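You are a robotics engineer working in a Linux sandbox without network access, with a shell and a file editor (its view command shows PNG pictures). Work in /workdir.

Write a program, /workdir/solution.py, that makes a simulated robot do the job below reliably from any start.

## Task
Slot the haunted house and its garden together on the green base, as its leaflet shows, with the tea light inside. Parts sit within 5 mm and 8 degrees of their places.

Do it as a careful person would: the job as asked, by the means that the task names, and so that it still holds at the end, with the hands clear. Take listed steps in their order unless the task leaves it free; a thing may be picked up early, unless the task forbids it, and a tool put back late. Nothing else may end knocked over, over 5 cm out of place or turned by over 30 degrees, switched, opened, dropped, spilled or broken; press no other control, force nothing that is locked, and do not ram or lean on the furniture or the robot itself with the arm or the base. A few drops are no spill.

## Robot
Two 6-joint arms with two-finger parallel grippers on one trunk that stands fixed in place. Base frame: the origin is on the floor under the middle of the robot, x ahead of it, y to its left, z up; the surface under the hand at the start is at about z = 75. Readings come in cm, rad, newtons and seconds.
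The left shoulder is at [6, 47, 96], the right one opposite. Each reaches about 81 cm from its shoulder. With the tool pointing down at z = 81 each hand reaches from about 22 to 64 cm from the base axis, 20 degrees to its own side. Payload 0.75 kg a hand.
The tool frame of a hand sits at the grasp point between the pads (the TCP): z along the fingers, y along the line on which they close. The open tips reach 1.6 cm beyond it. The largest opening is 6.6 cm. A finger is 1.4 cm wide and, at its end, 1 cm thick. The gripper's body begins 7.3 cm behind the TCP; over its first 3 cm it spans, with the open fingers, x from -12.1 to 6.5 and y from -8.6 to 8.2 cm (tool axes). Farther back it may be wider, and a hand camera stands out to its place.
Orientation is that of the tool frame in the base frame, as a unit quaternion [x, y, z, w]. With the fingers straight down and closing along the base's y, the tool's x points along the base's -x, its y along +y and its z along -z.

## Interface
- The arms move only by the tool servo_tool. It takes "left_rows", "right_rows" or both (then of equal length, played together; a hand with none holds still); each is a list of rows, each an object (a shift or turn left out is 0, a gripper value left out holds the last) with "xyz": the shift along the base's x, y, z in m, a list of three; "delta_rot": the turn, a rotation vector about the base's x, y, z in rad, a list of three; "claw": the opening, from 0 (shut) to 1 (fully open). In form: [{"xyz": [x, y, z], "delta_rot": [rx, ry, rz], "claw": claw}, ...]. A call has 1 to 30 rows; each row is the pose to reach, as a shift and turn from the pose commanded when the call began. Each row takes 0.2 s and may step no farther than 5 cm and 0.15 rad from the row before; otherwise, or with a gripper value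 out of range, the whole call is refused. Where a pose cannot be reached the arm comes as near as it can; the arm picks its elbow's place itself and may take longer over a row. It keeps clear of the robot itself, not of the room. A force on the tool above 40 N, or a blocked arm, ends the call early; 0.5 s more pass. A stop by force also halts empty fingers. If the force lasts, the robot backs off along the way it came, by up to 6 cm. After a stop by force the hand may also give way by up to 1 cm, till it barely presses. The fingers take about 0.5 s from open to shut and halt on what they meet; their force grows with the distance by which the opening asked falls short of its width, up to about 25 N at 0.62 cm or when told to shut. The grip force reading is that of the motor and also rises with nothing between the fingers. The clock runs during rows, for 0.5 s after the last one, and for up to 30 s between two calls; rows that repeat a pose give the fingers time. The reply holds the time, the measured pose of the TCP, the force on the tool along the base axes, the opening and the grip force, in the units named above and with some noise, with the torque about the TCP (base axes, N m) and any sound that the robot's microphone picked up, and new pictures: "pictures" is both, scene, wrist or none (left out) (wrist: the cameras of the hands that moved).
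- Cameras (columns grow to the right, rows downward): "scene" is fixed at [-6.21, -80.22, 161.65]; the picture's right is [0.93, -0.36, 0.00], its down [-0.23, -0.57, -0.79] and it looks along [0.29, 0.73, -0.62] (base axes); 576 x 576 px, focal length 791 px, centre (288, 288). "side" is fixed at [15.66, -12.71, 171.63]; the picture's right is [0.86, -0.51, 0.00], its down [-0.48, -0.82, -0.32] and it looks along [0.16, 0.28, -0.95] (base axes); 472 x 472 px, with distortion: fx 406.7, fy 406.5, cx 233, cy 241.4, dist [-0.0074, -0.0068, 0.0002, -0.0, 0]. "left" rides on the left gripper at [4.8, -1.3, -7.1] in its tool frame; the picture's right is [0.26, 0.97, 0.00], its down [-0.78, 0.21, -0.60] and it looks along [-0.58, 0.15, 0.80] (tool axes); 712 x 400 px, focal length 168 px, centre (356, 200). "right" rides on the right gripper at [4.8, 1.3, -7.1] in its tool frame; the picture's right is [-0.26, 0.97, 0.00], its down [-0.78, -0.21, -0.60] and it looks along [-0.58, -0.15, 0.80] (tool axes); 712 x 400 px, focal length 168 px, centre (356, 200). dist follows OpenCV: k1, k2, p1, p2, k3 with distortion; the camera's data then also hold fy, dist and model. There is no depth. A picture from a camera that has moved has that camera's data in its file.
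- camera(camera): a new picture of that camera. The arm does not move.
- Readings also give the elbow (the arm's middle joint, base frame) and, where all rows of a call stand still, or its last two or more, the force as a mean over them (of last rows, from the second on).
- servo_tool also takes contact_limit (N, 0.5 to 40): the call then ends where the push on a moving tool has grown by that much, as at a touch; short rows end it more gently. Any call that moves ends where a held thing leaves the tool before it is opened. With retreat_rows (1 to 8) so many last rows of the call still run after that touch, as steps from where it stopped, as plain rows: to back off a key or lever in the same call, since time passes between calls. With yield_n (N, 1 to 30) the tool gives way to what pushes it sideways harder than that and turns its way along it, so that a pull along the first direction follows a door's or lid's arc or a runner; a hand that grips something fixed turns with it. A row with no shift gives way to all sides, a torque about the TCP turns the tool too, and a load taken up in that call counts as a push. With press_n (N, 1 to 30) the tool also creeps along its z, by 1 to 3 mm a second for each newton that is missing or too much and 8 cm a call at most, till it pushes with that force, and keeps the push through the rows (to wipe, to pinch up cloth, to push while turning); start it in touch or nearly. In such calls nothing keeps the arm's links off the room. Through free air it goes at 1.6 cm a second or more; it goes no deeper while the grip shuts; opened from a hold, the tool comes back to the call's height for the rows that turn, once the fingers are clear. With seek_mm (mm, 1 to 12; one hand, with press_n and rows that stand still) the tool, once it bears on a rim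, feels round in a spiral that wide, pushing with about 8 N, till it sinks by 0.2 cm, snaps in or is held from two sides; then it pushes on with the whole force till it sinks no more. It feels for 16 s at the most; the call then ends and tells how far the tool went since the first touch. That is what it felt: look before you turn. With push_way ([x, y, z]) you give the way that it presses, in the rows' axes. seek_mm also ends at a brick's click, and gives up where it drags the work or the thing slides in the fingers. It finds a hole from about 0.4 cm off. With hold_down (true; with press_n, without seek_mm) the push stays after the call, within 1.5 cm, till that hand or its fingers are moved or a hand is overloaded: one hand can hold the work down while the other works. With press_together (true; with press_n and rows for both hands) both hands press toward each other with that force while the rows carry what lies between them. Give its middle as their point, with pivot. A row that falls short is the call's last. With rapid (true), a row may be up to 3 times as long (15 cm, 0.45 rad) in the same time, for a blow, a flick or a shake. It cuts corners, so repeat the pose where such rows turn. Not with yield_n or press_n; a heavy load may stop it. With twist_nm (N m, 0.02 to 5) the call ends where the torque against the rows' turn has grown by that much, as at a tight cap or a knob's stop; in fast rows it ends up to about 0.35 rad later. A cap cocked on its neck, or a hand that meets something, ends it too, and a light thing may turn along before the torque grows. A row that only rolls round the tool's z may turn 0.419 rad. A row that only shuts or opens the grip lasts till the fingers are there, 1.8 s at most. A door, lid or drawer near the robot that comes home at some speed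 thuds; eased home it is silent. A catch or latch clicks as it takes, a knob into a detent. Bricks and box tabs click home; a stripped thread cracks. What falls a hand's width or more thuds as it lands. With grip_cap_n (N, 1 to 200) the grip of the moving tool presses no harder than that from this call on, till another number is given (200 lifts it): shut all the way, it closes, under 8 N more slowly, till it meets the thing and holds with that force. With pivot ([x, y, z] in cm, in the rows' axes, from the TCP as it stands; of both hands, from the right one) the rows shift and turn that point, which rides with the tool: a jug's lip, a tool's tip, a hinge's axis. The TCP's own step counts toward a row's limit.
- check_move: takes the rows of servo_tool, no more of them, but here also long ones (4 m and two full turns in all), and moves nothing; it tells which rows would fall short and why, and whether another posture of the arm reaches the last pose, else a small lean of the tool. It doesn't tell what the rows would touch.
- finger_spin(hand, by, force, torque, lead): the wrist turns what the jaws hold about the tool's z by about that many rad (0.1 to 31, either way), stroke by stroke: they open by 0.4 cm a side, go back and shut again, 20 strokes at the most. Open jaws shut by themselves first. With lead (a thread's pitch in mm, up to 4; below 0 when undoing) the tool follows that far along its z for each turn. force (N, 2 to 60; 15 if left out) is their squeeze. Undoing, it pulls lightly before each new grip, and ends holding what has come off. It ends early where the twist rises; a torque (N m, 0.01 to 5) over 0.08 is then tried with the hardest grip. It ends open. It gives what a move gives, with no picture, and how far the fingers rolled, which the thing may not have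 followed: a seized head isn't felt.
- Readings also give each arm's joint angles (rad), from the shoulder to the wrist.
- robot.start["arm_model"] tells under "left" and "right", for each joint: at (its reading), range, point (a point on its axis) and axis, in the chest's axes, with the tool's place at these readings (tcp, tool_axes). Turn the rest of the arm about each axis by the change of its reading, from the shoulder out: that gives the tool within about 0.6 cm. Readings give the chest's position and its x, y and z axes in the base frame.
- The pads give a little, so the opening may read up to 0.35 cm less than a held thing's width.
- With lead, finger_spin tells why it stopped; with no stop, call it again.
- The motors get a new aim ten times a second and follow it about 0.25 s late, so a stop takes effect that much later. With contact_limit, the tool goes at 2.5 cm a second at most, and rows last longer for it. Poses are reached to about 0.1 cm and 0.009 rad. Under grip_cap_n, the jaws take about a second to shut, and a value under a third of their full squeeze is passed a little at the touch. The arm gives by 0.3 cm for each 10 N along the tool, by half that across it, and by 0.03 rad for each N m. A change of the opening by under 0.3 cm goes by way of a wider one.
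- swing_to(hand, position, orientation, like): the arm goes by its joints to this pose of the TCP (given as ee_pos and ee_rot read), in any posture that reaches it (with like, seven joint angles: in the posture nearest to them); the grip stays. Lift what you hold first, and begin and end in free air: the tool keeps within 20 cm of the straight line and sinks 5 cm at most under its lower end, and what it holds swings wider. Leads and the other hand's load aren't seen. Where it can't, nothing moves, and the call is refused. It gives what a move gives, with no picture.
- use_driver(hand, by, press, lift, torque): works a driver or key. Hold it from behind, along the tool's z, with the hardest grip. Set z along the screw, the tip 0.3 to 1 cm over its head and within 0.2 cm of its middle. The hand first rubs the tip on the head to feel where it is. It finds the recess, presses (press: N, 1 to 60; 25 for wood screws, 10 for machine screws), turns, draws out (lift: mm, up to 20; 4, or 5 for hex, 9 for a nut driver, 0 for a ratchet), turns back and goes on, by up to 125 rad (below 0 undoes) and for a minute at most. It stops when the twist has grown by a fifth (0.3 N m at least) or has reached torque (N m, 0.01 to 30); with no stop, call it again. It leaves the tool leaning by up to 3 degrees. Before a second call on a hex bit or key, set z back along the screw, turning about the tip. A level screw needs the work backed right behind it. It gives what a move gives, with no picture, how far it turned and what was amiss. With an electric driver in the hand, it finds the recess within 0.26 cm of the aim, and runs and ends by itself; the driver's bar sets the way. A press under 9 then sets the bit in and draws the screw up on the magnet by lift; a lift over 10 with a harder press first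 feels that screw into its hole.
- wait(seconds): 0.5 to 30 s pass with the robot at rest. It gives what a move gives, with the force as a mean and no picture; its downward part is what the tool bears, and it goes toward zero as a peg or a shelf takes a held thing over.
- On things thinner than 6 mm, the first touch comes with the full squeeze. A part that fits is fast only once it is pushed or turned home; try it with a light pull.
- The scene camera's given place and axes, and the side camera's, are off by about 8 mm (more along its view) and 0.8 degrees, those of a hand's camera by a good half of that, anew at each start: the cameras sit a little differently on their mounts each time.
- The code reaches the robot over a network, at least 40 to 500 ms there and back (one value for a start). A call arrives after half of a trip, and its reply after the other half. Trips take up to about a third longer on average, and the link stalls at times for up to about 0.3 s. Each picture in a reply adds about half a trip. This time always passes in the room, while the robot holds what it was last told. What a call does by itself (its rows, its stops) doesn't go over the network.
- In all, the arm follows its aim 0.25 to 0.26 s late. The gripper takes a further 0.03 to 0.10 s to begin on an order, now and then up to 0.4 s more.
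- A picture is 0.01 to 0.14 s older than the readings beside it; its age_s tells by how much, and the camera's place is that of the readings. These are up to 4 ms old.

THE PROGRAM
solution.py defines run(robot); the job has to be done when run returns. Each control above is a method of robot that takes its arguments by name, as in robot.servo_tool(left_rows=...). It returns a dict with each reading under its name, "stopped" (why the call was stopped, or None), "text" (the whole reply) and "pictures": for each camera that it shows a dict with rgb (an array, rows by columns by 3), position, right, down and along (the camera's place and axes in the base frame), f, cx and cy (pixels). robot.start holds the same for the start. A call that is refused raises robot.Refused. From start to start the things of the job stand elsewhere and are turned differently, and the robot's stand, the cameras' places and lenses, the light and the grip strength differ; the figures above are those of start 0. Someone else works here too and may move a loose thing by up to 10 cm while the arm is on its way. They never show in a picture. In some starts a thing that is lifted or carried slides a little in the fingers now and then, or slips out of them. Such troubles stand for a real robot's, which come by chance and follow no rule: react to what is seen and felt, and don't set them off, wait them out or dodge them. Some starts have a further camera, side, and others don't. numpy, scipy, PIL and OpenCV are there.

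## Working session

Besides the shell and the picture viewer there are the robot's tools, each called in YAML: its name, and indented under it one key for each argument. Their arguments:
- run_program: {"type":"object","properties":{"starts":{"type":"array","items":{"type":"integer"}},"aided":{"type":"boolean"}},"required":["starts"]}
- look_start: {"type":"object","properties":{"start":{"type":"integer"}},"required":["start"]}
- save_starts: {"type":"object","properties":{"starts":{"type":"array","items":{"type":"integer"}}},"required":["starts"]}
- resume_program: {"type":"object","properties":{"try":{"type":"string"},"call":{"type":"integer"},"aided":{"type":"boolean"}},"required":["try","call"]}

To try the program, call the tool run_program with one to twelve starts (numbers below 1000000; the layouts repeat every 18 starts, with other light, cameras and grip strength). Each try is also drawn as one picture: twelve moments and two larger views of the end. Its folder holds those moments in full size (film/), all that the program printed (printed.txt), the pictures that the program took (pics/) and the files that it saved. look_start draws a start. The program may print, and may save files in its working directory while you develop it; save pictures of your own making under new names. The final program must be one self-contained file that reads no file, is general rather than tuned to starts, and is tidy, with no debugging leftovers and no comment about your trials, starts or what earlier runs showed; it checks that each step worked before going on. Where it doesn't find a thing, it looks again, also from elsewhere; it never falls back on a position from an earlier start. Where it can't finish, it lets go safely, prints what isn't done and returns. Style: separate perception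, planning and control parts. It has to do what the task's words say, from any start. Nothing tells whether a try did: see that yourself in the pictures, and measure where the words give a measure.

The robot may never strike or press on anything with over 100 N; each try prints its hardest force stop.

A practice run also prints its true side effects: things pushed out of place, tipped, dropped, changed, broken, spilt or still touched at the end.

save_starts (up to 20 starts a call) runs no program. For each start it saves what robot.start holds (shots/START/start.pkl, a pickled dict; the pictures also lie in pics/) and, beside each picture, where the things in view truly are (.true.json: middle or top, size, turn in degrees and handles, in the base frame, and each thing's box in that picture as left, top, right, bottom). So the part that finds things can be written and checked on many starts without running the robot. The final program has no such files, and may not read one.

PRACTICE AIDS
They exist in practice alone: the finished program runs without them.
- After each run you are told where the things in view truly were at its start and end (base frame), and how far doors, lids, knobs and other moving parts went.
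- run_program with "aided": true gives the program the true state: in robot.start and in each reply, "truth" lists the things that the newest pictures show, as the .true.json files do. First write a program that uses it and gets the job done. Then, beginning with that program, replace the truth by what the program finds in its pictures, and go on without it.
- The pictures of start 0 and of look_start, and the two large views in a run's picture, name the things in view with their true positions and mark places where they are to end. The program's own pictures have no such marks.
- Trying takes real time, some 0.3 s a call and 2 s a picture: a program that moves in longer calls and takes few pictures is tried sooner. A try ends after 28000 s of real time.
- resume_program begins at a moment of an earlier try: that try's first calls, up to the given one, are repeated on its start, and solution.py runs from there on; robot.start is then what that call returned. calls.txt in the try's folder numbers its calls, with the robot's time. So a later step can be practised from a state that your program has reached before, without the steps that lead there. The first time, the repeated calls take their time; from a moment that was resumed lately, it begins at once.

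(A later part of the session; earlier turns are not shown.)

```bash
cd /workdir && cat dev/src/m3*.py
```

```text
# ==================================================================================================
# Planning
# ==================================================================================================

FREE = 2.5
ROOMY, TIGHT = np.array([1.0, 1.3, 1.5]), np.array([0.35, 0.7, 0.5])
STEEPEST = 52.0
UNSTEADY = ("roof", "bat")
TABLE = box(-50, 150, -150, 150, TABLE_Z - 10, TABLE_Z, HIDDEN)
UNSEEN = (box(0, 150, -150, 150, TABLE_Z, TABLE_Z + 13, HIDDEN), box(58, 150, -150, 150, TABLE_Z, 101, HIDDEN))
ROOM_WALL = box(-100, 150, 59, 100, 0, 200, HIDDEN)
NEIGHBOURS = box(-20, 30, -60, -17, -BOARD, 3.0, HIDDEN)
GRIP_AXES = pose(yaw=90, roll=180)
HAND_DOWN = pose(yaw=180, roll=180)


class Setback(Exception):
    """A step did not work out, and the part has to be looked at afresh."""


def outline_points(solids, pitch):
    points = np.concatenate([np.r_[solid.corners, solid.edge_point] for solid in solids])
    return points[np.unique(np.round(points / pitch), axis=0, return_index=True)[1]]


FINGER_POINTS = {sign: np.r_[FINGERS[sign][0].corners, outline_points(FINGERS[sign], 1.0)] for sign in (-1, 1)}
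PALM_POINTS = {side: outline_points([*PALM, CAMERA_HOUSING[side]], 1.5) for side in SIDES}
FOREARM_POINTS = outline_points([FOREARM], 3.0)


def other(side):
    return SIDES[1 - SIDES.index(side)]


def reachable(chain, tool):
    """The joints for a tool pose, if they stay off their limits and off a straight elbow or wrist."""
    joints = chain.solve(tool)
    if joints is None or joints[4] < 0.3 or stretch(chain, tool) > 0.98:
        return None
    return joints if within_limits(chain, joints, 0.14) else None


def within_limits(chain, joints, margin):
    return bool((joints > chain.limits[:, 0] + margin).all() and (joints < chain.limits[:, 1] - margin).all())


def stretch(chain, tool):
    """The share of the arm's length that a tool pose takes."""
    length = np.linalg.norm(chain.elbow - chain.shoulder) + np.linalg.norm(chain.wrist - chain.elbow)
    return np.linalg.norm(apply(tool @ inverse(chain.tool), chain.wrist) - chain.shoulder) / length


def from_blocks(blocks, points):
    """The least distance of points from convex blocks, each (frame's inverse, solid, margin)."""
    return min(solid.distance(apply(frame, points)).min() - margin for frame, solid, margin in blocks)


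class Obstacles:
    """What one arm has to keep clear of: the ground, the robot's body and the things."""

    def __init__(self, world, side, without=None, with_other_arm=True):
        self.side, self.chain, self.error = side, world.chains[side], world.error(side)
        self.ground = [(np.eye(4), TABLE, 0.0)]
        self.ground += [(inverse(world.frame(name)), SHAPES[name].solids[0], 0.0)
                        for name in BOARDS if name in world.local]
        self.body = [(np.eye(4), STAND, 0.0)]
        self.body += [(pose(*-chain.shoulder), solid, 0.0) for chain in world.chains.values() for solid in ARM_FOOT]
        self.blocks = [(np.eye(4), solid, 0.0) for solid in UNSEEN]
        if "leaflet" in world.local:
            self.blocks = [(inverse(world.frame("leaflet")), SHAPES["leaflet"].solids[0], 0.0),
                           (inverse(world.frame("garden rack")), NEIGHBOURS, 0.0)]
        self.blocks.append((np.eye(4), ROOM_WALL, 0.0))
        clouds = [np.zeros((1, 4))]
        for name in world.things():
            if SHAPES[name].kind != "fixture" and name != without and world.parent[name] != side:
                points = apply(world.frame(name), SHAPES[name].points)
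                unsteady = name in UNSTEADY and world.parent[name] == "base" and name != SUPPORT.get(without)
                clouds.append(np.c_[points, np.full(len(points), 0.4 * unsteady)])
        self.points, self.margins = np.split(np.concatenate(clouds), [3], axis=1)
        self.tree = cKDTree(self.points)
        if with_other_arm:
            self.add_arm(world, other(side))

    def add_arm(self, world, side):
        tool = world.frame(side)
        self.blocks += [(inverse(tool @ local), solid, 0.5) for solid, local in hand_solids(side, world.gaps[side])]
        self.blocks.append((inverse(world.chains[side].forearm(world.true_joints(side))), FOREARM, 1.5))

    def part_clearance(self, name, frame):
        points = apply(frame, SHAPES[name].points[::2])
        return min(from_blocks(self.ground + self.body + self.blocks, points),
                   self.tree.query(points, distance_upper_bound=6)[0].min())

    def from_hand(self, tool, gap, points, margins=0.0):
        """The least distance of points from the hand."""
        points = apply(inverse(tool), points)
        near = (np.abs(points - [-3, 0, -10]) < [14, 13, 16]).all(1)
        points, margins = points[near], np.broadcast_to(margins, near.shape)[near]
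        return min((solid.distance(points - local[:3, 3]) - margins).min(initial=np.inf)
                   for solid, local in hand_solids(self.side, gap))

    def clearances(self, joints, gap):
        """The least distances of hand and forearm from the ground, the body and the things.

        The robot guards its body by its readings, so the hand has to be clear of it by these as well.
        """
        tool = self.chain.forward(joints)
        hand = np.concatenate([PALM_POINTS[self.side]] +
                              [FINGER_POINTS[sign] + [0, sign * gap / 2, 0] for sign in (-1, 1)])
        arm = np.r_[apply(tool, hand), apply(self.chain.forearm(joints), FOREARM_POINTS)]
        body = from_blocks(self.body, arm)
        if body < FREE + 2:
            body = min(body, from_blocks(self.body, apply(self.chain.forward(joints - self.error), hand)))
        things = min(from_blocks(self.blocks, arm), self.from_hand(tool, gap, self.points, self.margins[:, 0]))
        return np.array([from_blocks(self.ground, arm), body, things])

    def clearance(self, joints, gap):
        return self.clearances(joints, gap).min()


class Traveller:
    """Finds ways through free air for one arm and what it holds, while its fingers go to a `gap`."""

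    def __init__(self, world, side, gap=None, with_other_arm=True):
        self.chain, self.start = world.chains[side], world.true_joints(side)
        self.gaps = [world.gaps[side]] + ([gap] if gap and abs(gap - world.gaps[side]) > 0.3 else [])
        self.obstacles = Obstacles(world, side, with_other_arm=with_other_arm)
        self.load = world.held(side)
        self.grip = world.local.get(self.load)

    def clearance(self, joints):
        least = min(self.obstacles.clearance(joints, gap) for gap in self.gaps)
        if self.load:
            least = min(least, self.obstacles.part_clearance(self.load, self.chain.forward(joints) @ self.grip))
        return least

    def raised(self, tool, height, slant=0.0):
        """The joints for a pose this much higher, drawn towards the shoulder where the reach is short."""
        inward = unit((self.chain.shoulder - tool[:3, 3]) * [1, 1, 0])
        for draw in (0, 0.05, 0.12, 0.25, 0.5, 1.0):
            lifted = moved(tool, height * (UP + slant + draw * inward))
            if stretch(self.chain, lifted) < 0.986 - 0.0012 * min(height, 10):
                joints = self.chain.solve(lifted)
                if joints is not None and within_limits(self.chain, joints, 0.1):
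                    return joints
        return None

    def slant(self, tool):
        """The sideways shift for each cm of height with which hand and load rise most freely from a pose."""
        def crowding(slant):
            rises = [self.raised(tool, height, slant) for height in (1, 2, 3, 4.5, 6, 8)]
            return sum(9 if joints is None else max(1.8 - self.clearance(joints), 0) ** 2 for joints in rises)

        backwards = tool[:3, 2] / tool[2, 2] - UP
        return min((0 * backwards, backwards / 2, backwards), key=crowding)

    def free_above(self, tool, least=0.0, slant=0.0):
        """The joints for the lowest pose above a tool pose that lies in free air, or else the freest."""
        best = (-np.inf, None)
        for height in np.arange(least, least + 17, 1.0):
            joints = self.raised(tool, height, slant)
            if joints is not None:
                best = max(best, (min(self.clearance(joints), FREE), joints), key=lambda entry: entry[0])
                if best[0] >= FREE:
                    break
        return best[1]

    def _is_clear(self, stations, needed):
        for start, end in zip(stations, stations[1:]):
            count = int(np.abs((end - start) * [60, 60, 45, 25, 25, 12]).max() / 1.5) + 2
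            shares = np.random.default_rng(0).permutation(np.linspace(0, 1, count))
            if any(self.clearance(start + share * (end - start)) < needed for share in shares):
                return False
        return True

    def route(self, goal):
        """Stations in joint space that lead to the goal, by way of higher poses or a detour if need be."""
        needed = min(FREE - 0.5, self.clearance(self.start) - 0.3, self.clearance(goal) - 0.3)
        draws = np.random.default_rng(0).standard_normal((16, 6)) * [0.3, 0.2, 0.3, 0.3, 0.3, 0.3]
        high = [0.5, 0, 0, 0.5, 0.5, 0.5] * (self.start + goal) + [0, -0.3, 1.7, 0, 0, 0]
        detours = [[parking(self.chain)], *([joints] for joints in high + draws
                                            if joints[4] > 0.3 and within_limits(self.chain, joints, 0.14))]
        for between, height in itertools.product([[], *detours], (0, 92, 97, 102, 108, 114)):
            tops = [self.raised(tool, height - tool[2, 3]) if height > (tool := self.chain.forward(end))[2, 3]
                    else end for end in (self.start, goal)]
            if all(top is not None for top in tops):
                stations = [self.start, tops[0], *between, tops[1], goal]
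                if self._is_clear(stations, needed):
                    return stations[1:]
        return None


def parking(chain):
    """The joints at which an arm is out of the other's way."""
    return chain.solve(moved(HAND_DOWN, chain.shoulder + [24, -np.sign(chain.shoulder[1]) * 8, 10]))


@dataclass
class Place:
    """A pose for a part, given in a parent, and the heights over it at which the part enters a guide."""

    parent: str
    local: np.ndarray
    entries: tuple = (0.0,)
    final: bool = False

    def frame(self, world):
        return world.frame(self.parent) @ self.local


def final_place(name):
    parent = SUPPORT.get(name, "base")
    local = inverse(STEPS.get(parent, np.eye(4))) @ STEPS[name]
    return Place(parent, local, ENTRIES.get(name, (TAB_DEPTH,)), True)


class Descent:
    """The way of a held part down to a place: at a slant while it is high, and then straight.

    `aside` shifts the aim across the part.
    """

    def __init__(self, world, name, place):
        self.world, self.name, self.place = world, name, place
        self.side, self.grip = world.parent[name], world.local[name]
        self.clear, self.slant, self.aside = place.entries[0] + 1.0, 0.0, 0.0
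        traveller = Traveller(world, self.side, with_other_arm=False)
        self.slant = traveller.slant(self.tool(self.clear))
        self.top = traveller.free_above(self.tool(self.clear), 1, self.slant)

    def tool(self, height):
        """The tool's pose that has the part this high over its place."""
        shift = height * UP + max(height - self.clear, 0) * self.slant
        frame = moved(self.place.frame(self.world) @ pose(x=self.aside), shift)
        return frame @ inverse(self.world.local[self.name])

    def joints(self, height):
        joints = self.world.chains[self.side].solve(self.tool(height))
        if joints is None:
            raise Setback("the place is out of reach")
        return joints

    def height(self):
        return self.world.frame(self.name)[2, 3] - self.place.frame(self.world)[2, 3]

    def foot(self):
        """The part's lowest end in the tool frame."""
        return self.world.local[self.name] @ pose(z=SHAPES[self.name].foot[1])


def pad(name):
    """The point of the tool that comes to a part's hold."""
    return TIP - 0.5 * SHAPES[name].round * UP


def hold_of(name, grip):
    _, y, z = apply(grip, pad(name))
    holds = SHAPES[name].waists if edgewise(name, grip) else SHAPES[name].pinches
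    return min(holds, key=lambda hold: np.hypot(hold.y - y, hold.z - z))


def opening(name, grip, releasing=False):
    """The gap with which the fingers come to a part, or leave it."""
    width = hold_of(name, grip).width
    return min(MAX_GAP, width + ((1.8, 1.1) if width > PLY else (1.6, 0.8))[releasing])


@functools.cache
def grips(name, fallen):
    """The ways to take a part, each as a grip and a cost.

    A plate that lies flat is taken by its edges, with the lower corner of the slanting finger tips.
    """
    shape = SHAPES[name]
    if shape.kind == "plate" and fallen:
        return [(pose(0, hold.y, hold.z, pitch=sign * slope, roll=180) @
                 pose(*[0.49 * sign * np.sign(90 - slope), 0, 0] - TIP), hold.cost)
                for hold in shape.waists for sign in (-1, 1) for slope in (33, 39, 45, 51, 57, 72, 90, 108, 126)]
    limit = 162 if shape.kind == "pumpkin" or fallen else 45
    return [(pose(0, hold.y, hold.z, pitch=twist, roll=tilt) @ GRIP_AXES @ pose(*-pad(name)),
             hold.cost + abs(twist) / 4)
            for hold in shape.pinches for twist in ((0, -22, 22, -44, 44) if shape.kind == "pumpkin" else (0,))
            for tilt in range(-limit, limit + 1, 18 if twist else 9)]


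def spins(name):
    """The turns about its own z that leave a part as it is."""
    return [pose(yaw=yaw) for yaw in range(0, 360, 15 if SHAPES[name].round else 180)]


def levelled(name, frame):
    """The pose of a round part, spun so that its y is level."""
    rise = frame[2, :2]
    if SHAPES[name].round and np.linalg.norm(rise) > 0.2:
        return frame @ pose(yaw=np.degrees(np.arctan2(rise[1], rise[0])))
    return frame


class Handling:
    """Rates the ways in which the arms can take a part from a pose or leave it there."""

    def __init__(self, world, name, frame, taking):
        self.name, self.frame, self.chains = name, levelled(name, frame), world.chains
        self.taking, self.steepest = taking, STEEPEST + 13 * (world.parent[name] in SIDES)
        self.obstacles = {side: Obstacles(world, side, name, with_other_arm=False) for side in SIDES}
        self.own = apply(self.frame, SHAPES[name].points)
        self.spun, self.reached, self.rated = self.frame @ np.array(spins(name)), {}, {}

    def postures(self, side, grip):
        """The spins at which an arm reaches a grip, each with a cost that leaves out the obstacles."""
        chain, key = self.chains[side], (side, grip.tobytes())
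        if key not in self.reached:
            tools, found = self.spun @ grip, []
            leans = np.degrees(np.arccos(np.clip(-tools[:, 2, 2], -1, 1)))
            for index in np.flatnonzero((leans < self.steepest) & (np.abs(tools[:, 2, 1]) < 0.4)):
                tool = tools[index]
                if (joints := reachable(chain, tool)) is not None:
                    strains = [leans[index] / 25, tool[2, 1] / 0.12, joints[5] / 3.5,
                               max(stretch(chain, tool) - 0.94, 0) / 0.03, max(0.7 - joints[4], 0) / 0.3]
                    found.append((np.square(strains).sum(), joints, self.spun[index]))
            self.reached[key] = sorted(found, key=lambda entry: entry[0])
        return self.reached[key]

    def best(self, side, grip):
        """The least cost of a grip, and the part's pose with the spin that gives it."""
        key, best = (side, grip.tobytes()), (np.inf, None)
        if key not in self.rated:
            for cost, joints, frame in self.postures(side, grip):
                if cost < best[0]:
                    cost += self._crowding(side, joints, frame, grip, best[0] - cost)
                    best = min(best, (cost, frame), key=lambda entry: entry[0])
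            self.rated[key] = best
        return self.rated[key]

    def _crowding(self, side, joints, frame, grip, bound):
        """The cost of the tightest spots on the way straight up from a grip."""
        obstacles, least, cost = self.obstacles[side], np.full(3, np.inf), 0.0
        tool, gap = frame @ grip, opening(self.name, grip, not self.taking)
        away = -tool[:3, 2] if edgewise(self.name, grip) else UP
        for height in (0, 1.5, 3.5, 6, 9):
            joints = self.chains[side].solve(moved(tool, height * UP)) if height else joints
            if joints is None:
                return cost if height > 6 else np.inf
            least = np.minimum(least, obstacles.clearances(joints, gap))
            if least.min() < -0.1 or obstacles.from_hand(moved(tool, height * away), gap, self.own) < 0.03:
                return np.inf
            cost = ([2, 8, 5] * np.maximum(ROOMY - least, 0) ** 2 + 30 * np.maximum(TIGHT - least, 0)).sum()
            if cost > bound:
                break
        return cost


def best_leg(source, target, choices, limit=np.inf):
    """The cheapest of the (side, grip, cost) choices that suits both ends, as (cost, side, grip).

    Where none is cheaper than the limit, that is returned, with no side and no grip.
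    """
    ends, bounds, best = [end for end in (source, target) if end], [], (limit, None, None)
    for side, grip, cost in choices:
        if cost < limit and all(end.postures(side, grip) for end in ends):
            bounds.append((cost + sum(end.postures(side, grip)[0][0] for end in ends), side, grip, cost))
    for bound, side, grip, cost in sorted(bounds, key=lambda entry: entry[0]):
        if bound < best[0]:
            for end in ends:
                cost += end.best(side, grip)[0] if cost < best[0] else 0
            best = min(best, (cost, side, grip), key=lambda entry: entry[0])
    return best


def spare_slots(world, name):
    """Free slots or holes of the base in which a part can stand for a while."""
    shape = SHAPES[name]
    half, lowest = shape.foot
    places = {"plate": [Place("base", pose(x, y, -TAB_DEPTH - lowest), (TAB_DEPTH,))
                        for x, y, length in sorted(SLOTS["base"], key=lambda slot: -slot[2]) if length >= half],
              "pumpkin": [Place("base", pose(x, y), (PEG,)) for x, y in HOLES["base"]]}.get(shape.kind, [])
    obstacles = Obstacles(world, SIDES[0], name, with_other_arm=False)
    return [place for place in places
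            if obstacles.tree.query(apply(place.frame(world), shape.points))[0].min() > 0.8]


def spare_ground(world, name, boards=BOARDS):
    """Free, even spots on the boards where a part can lie for a while."""
    shape, found = SHAPES[name], []
    obstacles = Obstacles(world, SIDES[0], name, with_other_arm=False)
    support = 2.0 if shape.round else shape.radius - 1.5
    for board in boards:
        half_x, half_y = SHAPES[board].corners.max(0)[:2] - support - 0.5
        pits = [(x, y + along) for x, y, half in SLOTS[board] for along in np.linspace(-half, half, 7)]
        pits += [*HOLES[board], *([(3, 0), *arc(3, 0, 2)] if board == "base" else [])]
        for spot in itertools.product(np.arange(-half_x, half_x, 1.0), np.arange(-half_y, half_y, 1.0)):
            centre = apply(world.frame(board), [*spot, 1.5])
            room = obstacles.tree.query(centre)[0] - shape.radius
            if room > 2.4 and (not shape.round or np.linalg.norm(np.subtract(pits, spot), axis=1).min() > 1.9):
                far = max(np.linalg.norm(centre - world.chains[side].shoulder) for side in SIDES)
                found.append((far - 2 * min(room, 5), board, spot, centre))
    kept = []
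    for _, board, spot, centre in sorted(found, key=lambda entry: entry[0]):
        if len(kept) < 5 and all(np.linalg.norm(centre - entry[2]) > 6 for entry in kept):
            kept.append((board, spot, centre))
    tips = {"pumpkin": shape.rests[1:], "plate": (90,)}.get(shape.kind, shape.rests[:1 + tipped(world.frame(name))])
    rests = [resting(shape, tip, yaw) for tip in tips for yaw in (range(0, 360, 90) if tip else (0,))]
    finger_room = 0.3 * (shape.kind == "plate")
    return [Place(board, pose(*spot, finger_room) @ rest) for board, spot, _ in kept for rest in rests]


def above_free_spot(world, name):
    """Joints from which a held part can be lowered on to a free spot just as it hangs, or None."""
    side, shape = world.parent[name], SHAPES[name]
    traveller = Traveller(world, side, with_other_arm=False)
    bottom = np.r_[world.centre(name)[:2], apply(world.frame(name), shape.corners)[:, 2].min()]
    for place in spare_ground(world, name):
        tool = moved(world.frame(side), apply(place.frame(world), shape.centre) - bottom)
        joints = reachable(traveller.chain, tool)
        if joints is not None and traveller.obstacles.clearance(joints, MAX_GAP) > 0:
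            return traveller.free_above(tool, 2)
    return None


@dataclass
class Transfer:
    """One arm takes a part from `source` with a grip and leaves it at a place."""

    cost: float
    side: str
    grip: np.ndarray
    source: np.ndarray
    place: Place


RELAY_COST = 7.0
STRANDED = 40.0


def built_up(world, name):
    """A copy of the world in which the steps before that of a part are done."""
    later = world.copy()
    for part in itertools.takewhile(lambda part: part != name, STEPS):
        later.put(part, "base", STEPS[part], SEATED)
    return later


def plan_transfer(world, name, failed=(), later=None):
    """The next move of a part: to its final place or, where no grip serves both ends, to a spare one.

    Grips like the `failed` (side, grip) cost more. Given a `later` world, the part is set aside on a rack.
    """
    def surcharge(side, grip):
        return 3 * sum(side == hand and np.abs(to_twist(inverse(grip) @ tried) / spread(1, 12)).max() < 1
                       for hand, tried in failed)

    def choices(frame):
        return [(side, grip, cost + surcharge(side, grip)) for side in SIDES for grip, cost in grips(name, tipped(frame))]

    def stops():
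        if not later:
            yield from ((place, RELAY_COST) for place in spare_slots(world, name))
        if SHAPES[name].kind != "plate" or tipped(world.frame(name)):
            yield from ((place, RELAY_COST + 4) for place in spare_ground(world, name, BOARDS[bool(later):]))

    holder = world.parent[name] if world.parent[name] in SIDES else None
    first = [(holder, inverse(world.local[name]), 0)] if holder else choices(world.frame(name))
    source = None if holder else Handling(world, name, world.frame(name), True)
    final = final_place(name)
    goal = Handling(later or world, name, final.frame(later or world), False)
    best = (np.inf,) * 5 if later else (*best_leg(source, goal, first), goal, final)
    for place, detour in stops():
        if best[0] < detour + 4:
            break
        stop = Handling(world, name, place.frame(world), True)
        cost, side, grip = best_leg(source, stop, first, best[0] - detour - 2)
        if side and (holder or mismatch(SHAPES[name], stop.frame, source.frame) > 1):
            onward = Handling(later, name, place.frame(world), True) if later else stop
            second = choices(onward.frame)
            from_above = [(hand, way, price + angle_between(way[:3, 2], -UP) / 3) for hand, way, price in second]
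            rest, last, _ = best_leg(onward, goal, second, best[0] - detour - cost)
            cost += detour + (rest if last else STRANDED + best_leg(onward, None, from_above)[0])
            best = min(best, (cost, side, grip, stop, place), key=lambda option: option[0])
    cost, side, grip, target, place = best
    if not np.isfinite(cost):
        return None
    local = inverse(world.frame(place.parent)) @ target.best(side, grip)[1]
    return Transfer(cost, side, grip, source and source.best(side, grip)[1], replace(place, local=local))


def hemmed_in(world, name):
    """Whether a part had better be set aside before the others go up round it."""
    later = built_up(world, name)
    left = plan_transfer(later, name)
    if left and left.cost < 25:
        return False
    aside = plan_transfer(world, name, later=later)
    return bool(aside) and (not left or aside.cost + 5 < left.cost)


def sight_line(side):
    """A frame at a hand's camera whose z points at the part of the picture that the fingers leave free."""
    return pose(*CAMERA_MOUNT[side][:3, 3], pitch=-12)


def viewpoints(world, side, target, obstacles, elevations=(25, 42, 60), distances=(17, 22, 29)):
    """For each direction, the nearest reachable and free pose from which a camera looks at a point."""
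    for elevation, azimuth in itertools.product(elevations, range(0, 360, 30)):
        for distance, spin in itertools.product(distances, (180, 0, 90, -90)):
            sight = pose(*target, yaw=azimuth, pitch=-90 - elevation) @ pose(z=-distance, yaw=spin)
            tool = sight @ inverse(sight_line(side))
            joints = reachable(world.chains[side], tool)
            if (joints is not None and abs(joints[3]) < 1.4 and stretch(world.chains[side], tool) < 0.96 and
                    obstacles.clearance(joints, MAX_GAP) > FREE + 0.7):
                yield joints
                break


def blur_left(world, side, joints, name):
    """How uncertain a part's corners would still be after a look from these joints."""
    twin = world.supposing(side, joints)
    twin.gaps[side] = MAX_GAP
    edges = visible_edges(twin, View(twin, side), name)
    weight = edges.weight * np.where(edges.known.all(1), 1, 0.5)
    weight *= min(1.0, INDEPENDENT_EDGES / (weight.sum() + 1e-9))
    shape = SHAPES[name]
    carry = adjoint(pose(*shape.centre))
    prior = carry @ np.diag(spread((0.3 if shape.round else 0.1, 0.3, 0.3), 4) ** 2) @ carry.T
    after = np.linalg.inv(np.linalg.inv(prior) + (edges.rows.T * weight) @ edges.rows / EDGE_NOISE ** 2)
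    corners = shape.corners * [0, 0, 1] if shape.round else shape.corners
    pull = np.concatenate([np.broadcast_to(np.eye(3), (len(corners), 3, 3)), -skew(corners)], axis=2)
    return np.sqrt(np.einsum("nij,jk,nik->", pull, after, pull) / len(corners))


def best_viewpoints(world, side, name, obstacles):
    """Joints from which an arm can look at a part, the most telling first."""
    target, now = world.centre(name), world.true_joints(side)
    found = list(viewpoints(world, side, target, obstacles))
    if world.gaps[side] > MAX_GAP - 0.5 and obstacles.clearance(now, MAX_GAP) > FREE:
        found.append(now)
    return sorted(found, key=lambda joints: blur_left(world, side, joints, name) + 0.008 * np.abs(joints - now).max())


def search_viewpoint(world, side, spot, taken, distances):
    """Joints from which an arm looks closely down at a spot, away from the camera places already taken."""
    chain, now = world.chains[side], world.true_joints(side)

    def cost(joints):
        camera = apply(chain.forward(joints), CAMERA_MOUNT[side][:3, 3])
        apart = min([np.linalg.norm(camera - place) for place in taken] + [14])
        return np.abs(joints - now).max() - apart / 3 + np.linalg.norm(camera - spot) / 3

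    obstacles = Obstacles(world, side, with_other_arm=False)
    return min(viewpoints(world, side, spot, obstacles, (45, 60, 75), distances), key=cost, default=None)
```

```bash
cd /workdir && cat dev/src/m4*.py
```

```text
# ==================================================================================================
# Control
# ==================================================================================================

DEAD_BAND = np.array([4.6, 13.0, 6.2, 2.6, 2.3, 5.3]) / 1000
SCATTER = np.array([2.2, 2.5, 3.0, 2.2, 2.6, 3.2]) / 1000
ENCODER_STEP = 0.00153
ROW_SHIFT, ROW_TURN, ROWS_PER_CALL = 3.5, 0.125, 21
STIFFNESS = 12.0
HARDEST_PUSH = 13.0


class Arms:
    """Moves the arms through joint angles, and takes up the play of each joint as it reverses.

    `aim` holds the readings at which an arm would rest if nothing touched it, and `play` how far each
    joint's command stands off that.
    """

    def __init__(self, robot, world):
        self.robot, self.world, self.reply = robot, world, robot.start
        self.aim = dict(world.joints)
        self.play = {side: np.zeros(6) for side in SIDES}

    def _call(self, **arguments):
        try:
            self.reply = self.robot.servo_tool(**arguments)
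        except self.robot.Refused as refusal:
            raise Setback(f"a move was refused ({refusal})") from refusal
        self.world.read(self.reply)
        return self.reply

    def pictures(self, sides):
        """Views of the hands' cameras, with the arms at rest."""
        reply = self._call(pictures="wrist", **{side + "_rows": [{"xyz": [0, 0, 0]}] for side in sides})
        self.world.age()
        return [View(self.world, side, reply["pictures"][side]) for side in sides]

    def push(self, side):
        """The force in N with which a hand presses down, the joints' friction included."""
        return self.reply[side + "_wrist_force"][2]

    def grip(self, side, gap):
        self._call(**{side + "_rows": [{"xyz": [0, 0, 0], "claw": gap / MAX_GAP}] * 2})

    def _send(self, side, commands, gap=None, **options):
        """Plays commanded joints, from the present ones on. Returns whether nothing stopped the arm."""
        chain, tools = self.world.chains[side], []
        for last, command in zip(commands, commands[1:]):
            step = to_twist(inverse(chain.forward(last)) @ chain.forward(command))
            count = int(max(np.linalg.norm(step[:3]) / 4.2, np.linalg.norm(step[3:]) / 0.14)) + 1
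            tools += [chain.forward(joints) for joints in np.linspace(last, command, count + 1)[1:]]
        origin = chain.forward(commands[0])
        for first in range(0, len(tools), ROWS_PER_CALL):
            batch = tools[first:first + ROWS_PER_CALL]
            rows = [{"xyz": list((tool - origin)[:3, 3] / 100),
                     "delta_rot": list(to_twist(tool @ inverse(origin))[3:])} for tool in batch]
            if gap is not None:
                rows[0]["claw"] = gap / MAX_GAP
            if self._call(**{side + "_rows": rows}, **options)["stopped"]:
                return False
            origin = batch[-1]
        return True

    def follow(self, side, path, gap=None, pressing=False, **options):
        """Takes an arm through true joints, one for each row. Returns whether nothing stopped it.

        When pressing, the arm is taken to stand off its aim by contact rather than by friction.
        """
        before, play = self.world.joints[side], self.play[side]
        aim = self.aim[side] if pressing else before
        commands = [aim + play]
        for joints in path - self.world.error(side):
            moving = np.abs(joints - aim) > 0.45 * ENCODER_STEP
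            play = np.where(moving, np.sign(joints - aim) * DEAD_BAND, play)
            aim = np.where(moving, joints, aim)
            commands.append(aim + play)
        done = self._send(side, commands, gap, **options)
        after = self.world.joints[side]
        if not pressing:
            stuck = np.abs(after - before) < 1.5 * ENCODER_STEP
            play = np.where(stuck, np.clip(commands[-1] - after, -DEAD_BAND, DEAD_BAND), play)
        self.aim[side] = aim if pressing and done and "short by" not in self.reply["text"] else after
        self.play[side] = play if done else np.zeros(6)
        return done

    def relax(self, side):
        """Takes the push off an arm, so that nothing springs when the fingers open."""
        self._send(side, [self.aim[side] + self.play[side], self.world.joints[side]])
        self.aim[side], self.play[side] = self.world.joints[side], np.zeros(6)

    def travel(self, side, stations, gap=None):
        """Goes through stations in joint space at an even pace, and ends gently."""
        chain, last, path = self.world.chains[side], self.world.true_joints(side), []
        for station in stations:
            tools = [chain.forward(joints) for joints in np.linspace(last, station, 25)]
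            steps = np.array([to_twist(inverse(first) @ second) for first, second in zip(tools, tools[1:])])
            rows = 24 * (np.linalg.norm(steps.reshape(-1, 2, 3), axis=2) / [ROW_SHIFT, ROW_TURN]).max()
            if rows > 0.02:
                path += list(np.linspace(last, station, int(rows) + 2)[1:])
            last = station
        path = path or [last]
        if len(path) > 2:
            path.insert(-1, 0.3 * path[-2] + 0.7 * path[-1])
        for rows in (path, [last]):
            if not self.follow(side, rows, gap):
                break
            if (miss := np.linalg.norm(self.miss(side, chain.forward(last))[:3])) < 2.5 or miss > 5:
                return miss < 2.5
        return False

    def line(self, side, tool, pace=1.0, pressing=False, **options):
        """Moves the tool straight to a pose, by `pace` cm a row."""
        chain = self.world.chains[side]
        start = chain.forward(self.aim[side] + self.world.error(side)) if pressing else self.world.frame(side)
        step = to_twist(inverse(start) @ tool)
        count = int(max(np.linalg.norm(step[:3]) / pace, np.linalg.norm(step[3:]) / 0.06)) + 1
        path = [chain.solve(start @ from_twist(step * share)) for share in np.linspace(0, 1, count + 1)[1:]]
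        return all(joints is not None for joints in path) and self.follow(side, path, None, pressing, **options)

    def touch_down(self, side, most, force):
        """Lowers the tool in short steps, by so much at most, till it presses with about this force."""
        start = self.world.frame(side)
        for depth in np.arange(0.2, most + 0.1, 0.2):
            if self.push(side) < force:
                self.line(side, moved(start, -depth * UP), pressing=True)

    def draw_out(self, side, height):
        """Lifts what a hand grips and, if it sticks, rocks it to and fro. Returns whether it came free."""
        start = self.world.frame(side)
        for aside in (0, 0.4, -0.4, 0.8, -0.8):
            self.line(side, moved(start, height * UP + aside * start[:3, 1]), 0.4, pressing=True)
            if self.push(side) > -HARDEST_PUSH + 4 or self.world.frame(side)[2, 3] > start[2, 3] + 0.7 * height:
                return True
        self.relax(side)
        return False

    def miss(self, side, tool, about=np.eye(4)):
        """The twist that is left to a tool pose, in a frame that rides with the tool."""
        return to_twist(inverse(self.world.frame(side) @ about) @ tool @ about)

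    def dip(self, side, depth, **options):
        """Lowers the tool by the shoulder alone, so that no other joint adds its scatter."""
        return self.follow(side, [self.world.chains[side].swung(self.world.true_joints(side), -depth)], **options)

    def _correction(self, side, miss, effect):
        """The turns that best remove a miss, given that each joint that moves adds some scatter."""
        options = []
        for chosen in itertools.product((0, 1), repeat=6):
            used = effect * chosen
            turns = np.linalg.solve(used.T @ used + np.eye(6) / 0.15 ** 2, used.T @ miss)
            scatter = SCATTER * np.where(turns * self.play[side] < 0, 1.4, 1)
            options.append((((used @ turns - miss) ** 2).sum() + ((used * scatter) ** 2).sum(), turns))
        return min(options, key=lambda option: option[0])[1]

    def settle(self, side, tool, about, tolerance, tries=4, dipping=False):
        """Corrects by the joint readings. Returns the miss that is left, in units of the tolerance.

        Before dipping, a miss along the arc of the shoulder counts by its height alone.
        """
        world = self.world
        for attempt in range(tries + 1):
            miss, scale = self.miss(side, tool, about), np.diag(1 / tolerance)
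            effect = adjoint(inverse(world.frame(side) @ about)) @ world.chains[side].twists(world.true_joints(side))
            if dipping:
                scale[:, 2] -= (np.arange(6) != 2) * effect[:, 1] / effect[2, 1] / tolerance
            left = np.abs(scale @ miss).max()
            if attempt and self.push(side) > HARDEST_PUSH:
                self.relax(side)
                return np.inf
            if left < 1 or attempt == tries:
                return left
            if np.linalg.norm(miss[:3]) > 0.8 or np.linalg.norm(miss[3:]) > 0.1:
                self.line(side, tool, 0.7)
            else:
                turns = self._correction(side, scale @ miss, scale @ effect)
                if not turns.any():
                    return left
                self.follow(side, [world.true_joints(side) + turns])
```

```bash
cd /workdir && cat dev/src/m2*.py | sed -n 1,420p
```

```text
# ==================================================================================================
# Perception
# ==================================================================================================

JOINT_OFFSET = np.radians([0.6, 0.6, 0.6, 1.6, 1.6, 4.5])
JOINT_DRIFT = 0.0015
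MOUNT_ERROR = spread((0.3, 0.3, 0.6), 0.4)
IN_SLOT = spread((0.02, 0.05, 0.04), (0.5, 1.2, 0.5))
SEATED = spread(0.06, 0.8)
JOSTLED = spread((0.03, 0.1, 0.02), (0.3, 1.5, 0.3))
NEAR = 0.4


def eye(side):
    return side + " eye"


def tone(rgb, black=12):
    """Log brightness and two log colour ratios; differences near the black level count little."""
    logs = np.log(np.maximum(rgb, 0) + black)
    return np.stack([logs.mean(-1), logs[..., 0] - logs[..., 1], logs[..., 2] - logs[..., 1]], -1)


def shaded(materials, rise):
    """The colours of materials on faces whose normals have this upward part."""
    return COLOURS[materials] * (0.62 + 0.38 * np.maximum(rise, -0.2))[..., None]


def lens_of(picture):
    return (float(picture["f"]), np.array([picture["cx"], picture["cy"]]) - 0.5,
            np.array(picture["rgb"].shape[1::-1]))


def blur_of(rgb):
    """The width in pixels of a sharp edge in this picture, as the search for edges will see it."""
    fine, coarse = (np.hypot(*np.gradient(cv2.GaussianBlur(rgb.mean(2), (0, 0), width))) for width in (0.6, 2))
    ridges = (coarse > np.percentile(coarse, 97)) & (fine >= 0.9 * cv2.dilate(fine, np.ones((3, 3))))
    ratio = np.percentile(fine[ridges] / coarse[ridges], 30)
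    return float(np.clip(np.sqrt((4 - 0.6 ** 2) / max(ratio ** 2 - 1, 1)), 0.7, 1.4))


class View:
    """The picture of one hand's camera, or a planned one, with the readings that belong to it."""

    def __init__(self, world, side, picture=None):
        self.side, self.joints, self.gaps = side, dict(world.joints), dict(world.gaps)
        self.focal, self.middle, self.size = world.lens[side]
        self.rgb = None if picture is None else world.balanced(side, picture["rgb"].astype(np.float32))
        self.blur = 1.0 if picture is None else blur_of(self.rgb)

    def project(self, points):
        return points[..., :2] / np.maximum(points[..., 2:], NEAR) * self.focal + self.middle

    def holds(self, pixels, margin=0):
        return ((pixels >= margin) & (pixels <= self.size - 1 - margin)).all(-1)

    def sample(self, pixels):
        pixels = pixels.astype(np.float32)
        return cv2.remap(self.rgb, pixels[..., 0], pixels[..., 1], cv2.INTER_LINEAR,
                         borderMode=cv2.BORDER_REPLICATE)


class World:
    """A Kalman filter over the poses of all things, the arms' joint errors and the camera mounts.

    Each thing has a pose in its parent: the table (None), another thing or a hand.
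    """

    def __init__(self, start):
        chest = np.round(start["chest position"])
        self.chains = {side: Chain(start["arm_model"][side], chest) for side in SIDES}
        self.lens = {side: lens_of(start["pictures"][side]) for side in SIDES}
        self.joints, self.gaps, self.seen_at = {}, {}, {}
        self.parent, self.local, self.gain = {}, {}, {}
        self.offset = {side: np.zeros(6) for side in SIDES}
        self.drift = {side: np.zeros(6) for side in SIDES}
        names = [*SIDES, *(side + " drift" for side in SIDES), *map(eye, SIDES), *SHAPES]
        self.index = {name: slice(6 * k, 6 * k + 6) for k, name in enumerate(names)}
        self.cov = np.zeros((6 * len(names), 6 * len(names)))
        for side in SIDES:
            self.loosen(side, JOINT_OFFSET)
            self.loosen(side + " drift", np.full(6, JOINT_DRIFT))
            self.put(eye(side), side, CAMERA_MOUNT[side], MOUNT_ERROR)
        self.read(start)

    def copy(self):
        twin = copy.copy(self)
        for name in ("parent", "local", "index", "offset", "drift", "cov", "joints", "gaps"):
            setattr(twin, name, getattr(self, name).copy())
        return twin

    def adopt(self, twin):
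        self.__dict__.update(twin.__dict__)

    def read(self, reply):
        for side in SIDES:
            self.joints[side] = np.array(reply[side + "_joint angles"])[Chain.JOINTS]
            self.gaps[side] = reply[side + "_finger_gap"]

    def balanced(self, side, rgb):
        """A picture with its camera's exposure and cast taken out, as judged by the base's green."""
        pixels = rgb[::3, ::3].reshape(-1, 3)
        red, green, blue = pixels.T
        lawn = pixels[(green > 70) & (green > 1.06 * red) & (green > 1.45 * blue) & (green < 2.4 * blue)]
        if len(lawn) > 400:
            gain = COLOURS[GREEN] / np.median(lawn, axis=0)
            self.gain[side] = 0.6 * self.gain.get(side, gain) + 0.4 * gain
        return rgb * self.gain.get(side, np.float32(1))

    def things(self):
        return [name for name in SHAPES if name in self.local]

    def held(self, side):
        return next((name for name in self.things() if self.parent[name] == side), None)

    def supposing(self, side, joints):
        """A copy of the world in which an arm has truly got to these joints."""
        twin = self.copy()
        twin.joints[side] = joints - self.error(side)
        return twin

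    def put(self, name, parent, local, doubt, about=np.eye(4)):
        """Sets a pose afresh, with deviations along the axes of the frame `about` in the thing."""
        self.parent[name], self.local[name] = parent, local
        self.cov[self.index[name], :] = self.cov[:, self.index[name]] = 0
        self.loosen(name, doubt, about)

    def loosen(self, name, doubt, about=np.eye(4)):
        carry = adjoint(about)
        self.cov[self.index[name], self.index[name]] += carry @ np.diag(doubt ** 2) @ carry.T

    def attach(self, name, parent):
        """Gives a thing another parent and leaves it where it is."""
        rows, span = self.relative_rows(name, parent), self.index[name]
        self.parent[name], self.local[name] = parent, self.within(name, parent)
        self.cov[span, :] = rows @ self.cov
        self.cov[:, span] = self.cov @ rows.T

    def swap(self, first, second):
        """Exchanges the names of two things that are alike."""
        for table in (self.parent, self.local, self.index):
            table[first], table[second] = table[second], table[first]

    def centre(self, name):
        return apply(self.frame(name), SHAPES[name].centre)

    def forget(self, name):
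        self.local.pop(name, None)
        self.parent.pop(name, None)

    def age(self):
        """Lets the part of the joint errors that depends on posture fade with the arms' travel."""
        for side in SIDES:
            travel = np.abs(self.joints[side] - self.seen_at.get(side, self.joints[side]))
            keep = np.exp(-travel.max() / 0.4) * np.where(travel > 0, 0.93, 0.99)
            rows = self.index[side + " drift"]
            self.drift[side] = self.drift[side] * keep
            self.cov[rows, :] *= keep[:, None]
            self.cov[:, rows] *= keep
            self.loosen(side + " drift", JOINT_DRIFT * np.sqrt(1 - keep ** 2))
            self.seen_at[side] = self.joints[side]

    def error(self, side):
        """What has to be added to an arm's joint readings."""
        return self.offset[side] + self.drift[side]

    def true_joints(self, side, view=None):
        return (view or self).joints[side] + self.error(side)

    def frame(self, name, view=None):
        """The pose in the base frame, now or at the time of a view."""
        if name is None:
            return np.eye(4)
        if name in SIDES:
            return self.chains[name].forward(self.true_joints(name, view))
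        return self.frame(self.parent[name], view) @ self.local[name]

    def within(self, name, other, view=None):
        return inverse(self.frame(other, view)) @ self.frame(name, view)

    def _twist_rows(self, name, view):
        rows = np.zeros((6, len(self.cov)))
        while name is not None and name not in SIDES:
            rows[:, self.index[name]] = adjoint(self.frame(name, view))
            name = self.parent[name]
        if name is not None:
            twists = self.chains[name].twists(self.true_joints(name, view))
            rows[:, self.index[name]] = rows[:, self.index[name + " drift"]] = twists
        return rows

    def relative_rows(self, name, other, view=None):
        """How the state moves a thing, in its own frame, as seen from another."""
        rows = self._twist_rows(name, view) - self._twist_rows(other, view)
        return adjoint(inverse(self.frame(name, view))) @ rows

    def nudge(self, change):
        for side in SIDES:
            self.offset[side] = self.offset[side] + change[self.index[side]]
            self.drift[side] = self.drift[side] + change[self.index[side + " drift"]]
        for name in self.local:
            self.local[name] = self.local[name] @ from_twist(change[self.index[name]])

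    def absorb(self, rows, twist, information):
        """Takes in a fitted relative twist, which already honours the prior, and its information."""
        gain = self.cov @ rows.T
        prior = rows @ gain + 1e-12 * np.eye(6)
        self.nudge(gain @ np.linalg.solve(prior, twist))
        self.cov = self.cov - gain @ np.linalg.solve(np.eye(6) + information @ prior, information) @ gain.T
        self.cov = (self.cov + self.cov.T) / 2

    def solids(self, name, view=None):
        """The solids of a thing or of a hand's fingers, with their poses in its frame."""
        if name in SIDES:
            return finger_solids((view or self).gaps[name])
        return [(solid, np.eye(4)) for solid in SHAPES[name].solids]

    def scene(self, view):
        """All that the camera of a view may see, as (name, solid, pose in the base frame)."""
        items = [(None, STAND, np.eye(4))]
        for name in [*self.things(), *SIDES]:
            frame = self.frame(name, view)
            items += [(name, solid, frame @ local) for solid, local in self.solids(name, view)]
        for side in SIDES:
            if side != view.side:
                frame = self.frame(side, view)
                items += [(side, solid, frame) for solid in (*PALM, CAMERA_HOUSING[side])]
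                items.append((side, FOREARM, self.chains[side].forearm(self.true_joints(side, view))))
        return items


def clipped(loop):
    """The part of a polygon, in a camera's frame, that lies in front of the camera."""
    kept = []
    for start, end in zip(np.roll(loop, 1, 0), loop):
        if (start[2] > NEAR) != (end[2] > NEAR):
            kept.append(start + (end - start) * (NEAR - start[2]) / (end[2] - start[2]))
        if end[2] > NEAR:
            kept.append(end)
    return np.array(kept)


def render(view, camera, items, pixels, fineness=3):
    """For each pixel: the index of the item that shows there (or -1), its material, rise and depth."""
    item_at, material = np.full(len(pixels), -1), np.full(len(pixels), OPEN)
    rise, depth = np.ones(len(pixels)), np.full(len(pixels), np.inf)
    rays = np.c_[(pixels - view.middle) / view.focal, np.ones(len(pixels))]
    to_camera = inverse(camera)
    for index, (_, solid, frame) in enumerate(items):
        relative = to_camera @ frame
        corners = apply(relative, solid.corners)
        if corners[:, 2].max() <= NEAR:
            continue
        whole, flat = corners[:, 2].min() > NEAR, view.project(corners)
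        chosen = np.arange(len(pixels))
        if whole:
            (left, top), (right, bottom) = flat.min(0), flat.max(0)
            chosen = np.flatnonzero((pixels[:, 0] >= left) & (pixels[:, 0] <= right) &
                                    (pixels[:, 1] >= top) & (pixels[:, 1] <= bottom))
        if not len(chosen):
            continue
        origin = pixels[chosen].min(0) - 1
        cells = np.round((pixels[chosen] - origin) * fineness).astype(int)
        canvas = np.zeros(cells.max(0)[::-1] + 2, np.uint8)
        lens = inverse(relative)[:3, 3]
        height = solid.normal @ lens - solid.offset
        order = np.lexsort((-np.linalg.norm(solid.centre - lens, axis=1) * (solid.layer == SIDE_LAYER),
                            solid.layer))
        for face in order[height[order] > 0]:
            span = slice(solid.first[face], solid.first[face + 1])
            loop = flat[span] if whole else clipped(corners[span])
            if len(loop):
                loop = loop if whole else view.project(loop)
                cv2.fillPoly(canvas, [np.round((loop - origin) * fineness * 8).astype(np.int32)],
                             int(face) + 1, shift=3)
        faces = canvas[cells[:, 1], cells[:, 0]].astype(int) - 1
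        chosen, faces = chosen[faces >= 0], faces[faces >= 0]
        slope = -((solid.normal @ relative[:3, :3].T)[faces] * rays[chosen]).sum(1)
        distance = np.clip(height[faces] / np.maximum(slope, 1e-6), corners[:, 2].min(), corners[:, 2].max())
        nearer = distance < depth[chosen]
        chosen, faces = chosen[nearer], faces[nearer]
        depth[chosen], item_at[chosen], material[chosen] = distance[nearer], index, solid.material[faces]
        rise[chosen] = (solid.normal @ frame[2, :3])[faces]
    return item_at, material, rise, depth


@dataclass
class Edges:
    """Points on the visible edges of one thing, and the colours expected on their two sides."""

    pixel: np.ndarray
    normal: np.ndarray
    rows: np.ndarray
    weight: np.ndarray
    colour: np.ndarray
    known: np.ndarray


PROBES = np.array([-3.4, -2.6, -1.85, -1.1, -0.4, 0.4, 1.1, 1.85, 2.6, 3.4])
BORDERS = (PROBES[1:] + PROBES[:-1]) / 2
INSIDE = len(PROBES) // 2 - 1


def blurred_edges(colour, blur):
    """From the colours at the probes: where an edge shows through the blur, its contrast, and the
    shares that the probes have in the colours to its two sides."""
    offsets, steps = np.linspace(-1, 1, 21), np.diff(colour, axis=1)
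    slope = np.exp(-0.5 * ((offsets[:, None] - BORDERS) / blur) ** 2) @ steps
    peak = np.linalg.norm(slope, axis=2).argmax(1)
    steepest = slope[np.arange(len(peak)), peak]
    contrast = np.linalg.norm(steepest, axis=1)
    contrast *= (abs(offsets[peak]) < 0.95) & ((steepest * steps[:, INSIDE]).sum(1) > 0.45 * contrast ** 2)
    flanks = offsets[peak, None, None] + [[-1.5], [1.5]]
    return offsets[peak], contrast, np.diff(ndtr((np.r_[-99, BORDERS, 99] - flanks) / blur))


def visible_edges(world, view, name):
    """Where the model expects clear edges of a thing; `rows` tells how its twist shifts each."""
    items, camera = world.scene(view), world.frame(eye(view.side), view)
    to_camera, pieces = inverse(camera), []
    for index, (owner, solid, frame) in enumerate(items):
        if owner == name and solid.material[0] != HIDDEN:
            relative = to_camera @ frame
            facing = solid.normal @ inverse(relative)[:3, 3] > solid.offset
            chosen = facing[solid.edge_face] & (solid.material[solid.edge_face] != OPEN)
            pieces.append(np.c_[apply(relative, solid.edge_point[chosen]),
                                solid.edge_step[chosen] @ relative[:3, :3].T,
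                                solid.material[solid.edge_face[chosen]], np.full(chosen.sum(), index)])
    table = np.concatenate(pieces)
    table = table[(table[:, 2] > 1.5) & view.holds(view.project(table[:, :3]), 5)]
    point, step, (own_material, own_item) = table[:, :3], table[:, 3:6], table[:, 6:].T
    pixel = view.project(point)
    run = view.project(point + step / 2) - view.project(point - step / 2)
    normal = unit(np.c_[-run[:, 1], run[:, 0]])
    probes = pixel[:, None] + PROBES[:, None] * normal[:, None]
    item, material, rise, _ = (found.reshape(-1, len(PROBES))
                               for found in render(view, camera, items, probes.reshape(-1, 2)))
    material = np.where(material == PAPER, OPEN, material) if name != "leaflet" else material
    colour = shaded(material, rise)
    bias, contrast, blend = blurred_edges(colour, view.blur)
    good = ((item[:, INSIDE] == own_item) & (material[:, INSIDE] == own_material) & (contrast > 22) &
            (material[:, INSIDE] != material[:, INSIDE + 1]) & (material[:, 1:-1] != HIDDEN).all(1))
    pull = np.c_[normal * view.focal, -(normal * (pixel - view.middle)).sum(1)] / point[:, 2:]
    to_thing = inverse(world.frame(name, view)) @ camera
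    pull = pull @ to_thing[:3, :3].T
    rows = np.c_[pull, np.cross(apply(to_thing, point), pull)]
    weight = np.minimum(np.linalg.norm(run, axis=1) / 3, 2) * np.clip(contrast / 80, 0.3, 1)
    known = (blend * (material != OPEN)[:, None]).sum(2) > 0.7
    return Edges(*(column[good] for column in (
        pixel + bias[:, None] * normal, normal, rows, weight, blend @ colour, known)))


TONE_ERROR = np.array([0.36, 0.14, 0.165])


def edge_candidates(view, edges, reach, most=4):
    """The offsets along each normal at which the picture has an edge, and how well each fits."""
    offsets = np.arange(-2 * reach - 5, 2 * reach + 6) / 2
    line = edges.pixel[:, None] + offsets[:, None] * edges.normal[:, None]
    along = (edges.normal[:, ::-1] * [1, -1])[:, None]
    profile = sum(view.sample(line + shift * along) for shift in (-0.8, 0, 0.8)) / 3
    slope = 2 * np.linalg.norm(gaussian_filter1d(profile, 1.2, axis=1, order=1), axis=2)
    before, at, after = slope[:, 3:-5], slope[:, 4:-4], slope[:, 5:-3]
    tones = tone(gaussian_filter1d(profile, 0.8, axis=1), 30)
    misfit = np.stack([tones[:, 1:-7], tones[:, 7:-1]], 2) - tone(edges.colour, 30)[:, None]
    cost = (((misfit / TONE_ERROR) ** 2).sum(3) * edges.known[:, None]).sum(2) / 2
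    step_cost = (((misfit[:, :, 0] - misfit[:, :, 1]) / TONE_ERROR) ** 2).sum(2)
    cost += np.where(edges.known.all(1)[:, None], step_cost / 2, cost + 0.5)
    brightness = (profile[:, 4:-4].mean(2) + 40) / 140
    fit = np.exp(-cost / 2) * np.clip((at / brightness - 5) / 14, 0, 1) * ((at > before) & (at >= after))
    place = offsets[4:-4] + 0.25 * (before - after) / np.minimum(before - 2 * at + after, -1e-6)
    best = np.argsort(-fit, axis=1)[:, :most]
    return np.take_along_axis(place, best, 1), np.take_along_axis(fit, best, 1)


EDGE_NOISE = 0.55
CLUTTER = 0.06
CLEAR = 0.62
INDEPENDENT_EDGES = 45
MODEL_ERROR = np.diag(spread(0.012, 0.05) ** 2)


def fit_twist(edges, places, fits, prior, start, explore):
    """The twist that lays the edges on most of their candidates, by soft matching.

    `places` count from the twist zero. With `explore`, it sets out from many draws of the prior.
    Returns the twist, its information, how well each edge is matched and the log likelihood.
    """
    rows, weight = edges.rows, edges.weight * min(1.0, INDEPENDENT_EDGES / edges.weight.sum())
    squares = (rows[:, :, None] * rows[:, None]).reshape(len(rows), 36)
    stiffness = np.linalg.inv(prior)
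    twists, widths = start[None], [1.0, 0.7, EDGE_NOISE, EDGE_NOISE, EDGE_NOISE]
    if explore:
        draws = np.random.default_rng(0).standard_normal((explore, 6)) @ np.linalg.cholesky(prior).T
        twists, widths = np.r_[twists, draws], [3.0, 2.2, 1.5] + widths
    for width in widths:
        pull = fits * np.exp(-0.5 * ((places - (twists @ rows.T)[..., None]) / width) ** 2)
        total = pull.sum(2) + CLUTTER
        match = 1 - CLUTTER / total
        likelihood = np.log(total / CLUTTER) @ weight - 0.5 * ((twists @ stiffness) * twists).sum(1)
        if width < 2 and len(twists) > 12:
            best = np.argsort(-likelihood)[:max(12, len(twists) // 2)]
            twists, pull, total, match, likelihood = (
                array[best] for array in (twists, pull, total, match, likelihood))
        information = ((match * weight) @ squares).reshape(-1, 6, 6) / width ** 2
        demand = ((pull * places).sum(2) / total * weight) @ rows / width ** 2
        twists = np.linalg.solve(information + stiffness, demand[..., None])[..., 0]
    best = likelihood.argmax()
    return twists[best], information[best], match[best], likelihood[best]


@dataclass
class Sighting:
    """How many edges of a thing a view should show, and which share of them it does."""

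    amount: float = 0.0
    share: float = 0.0

    def __bool__(self):
```

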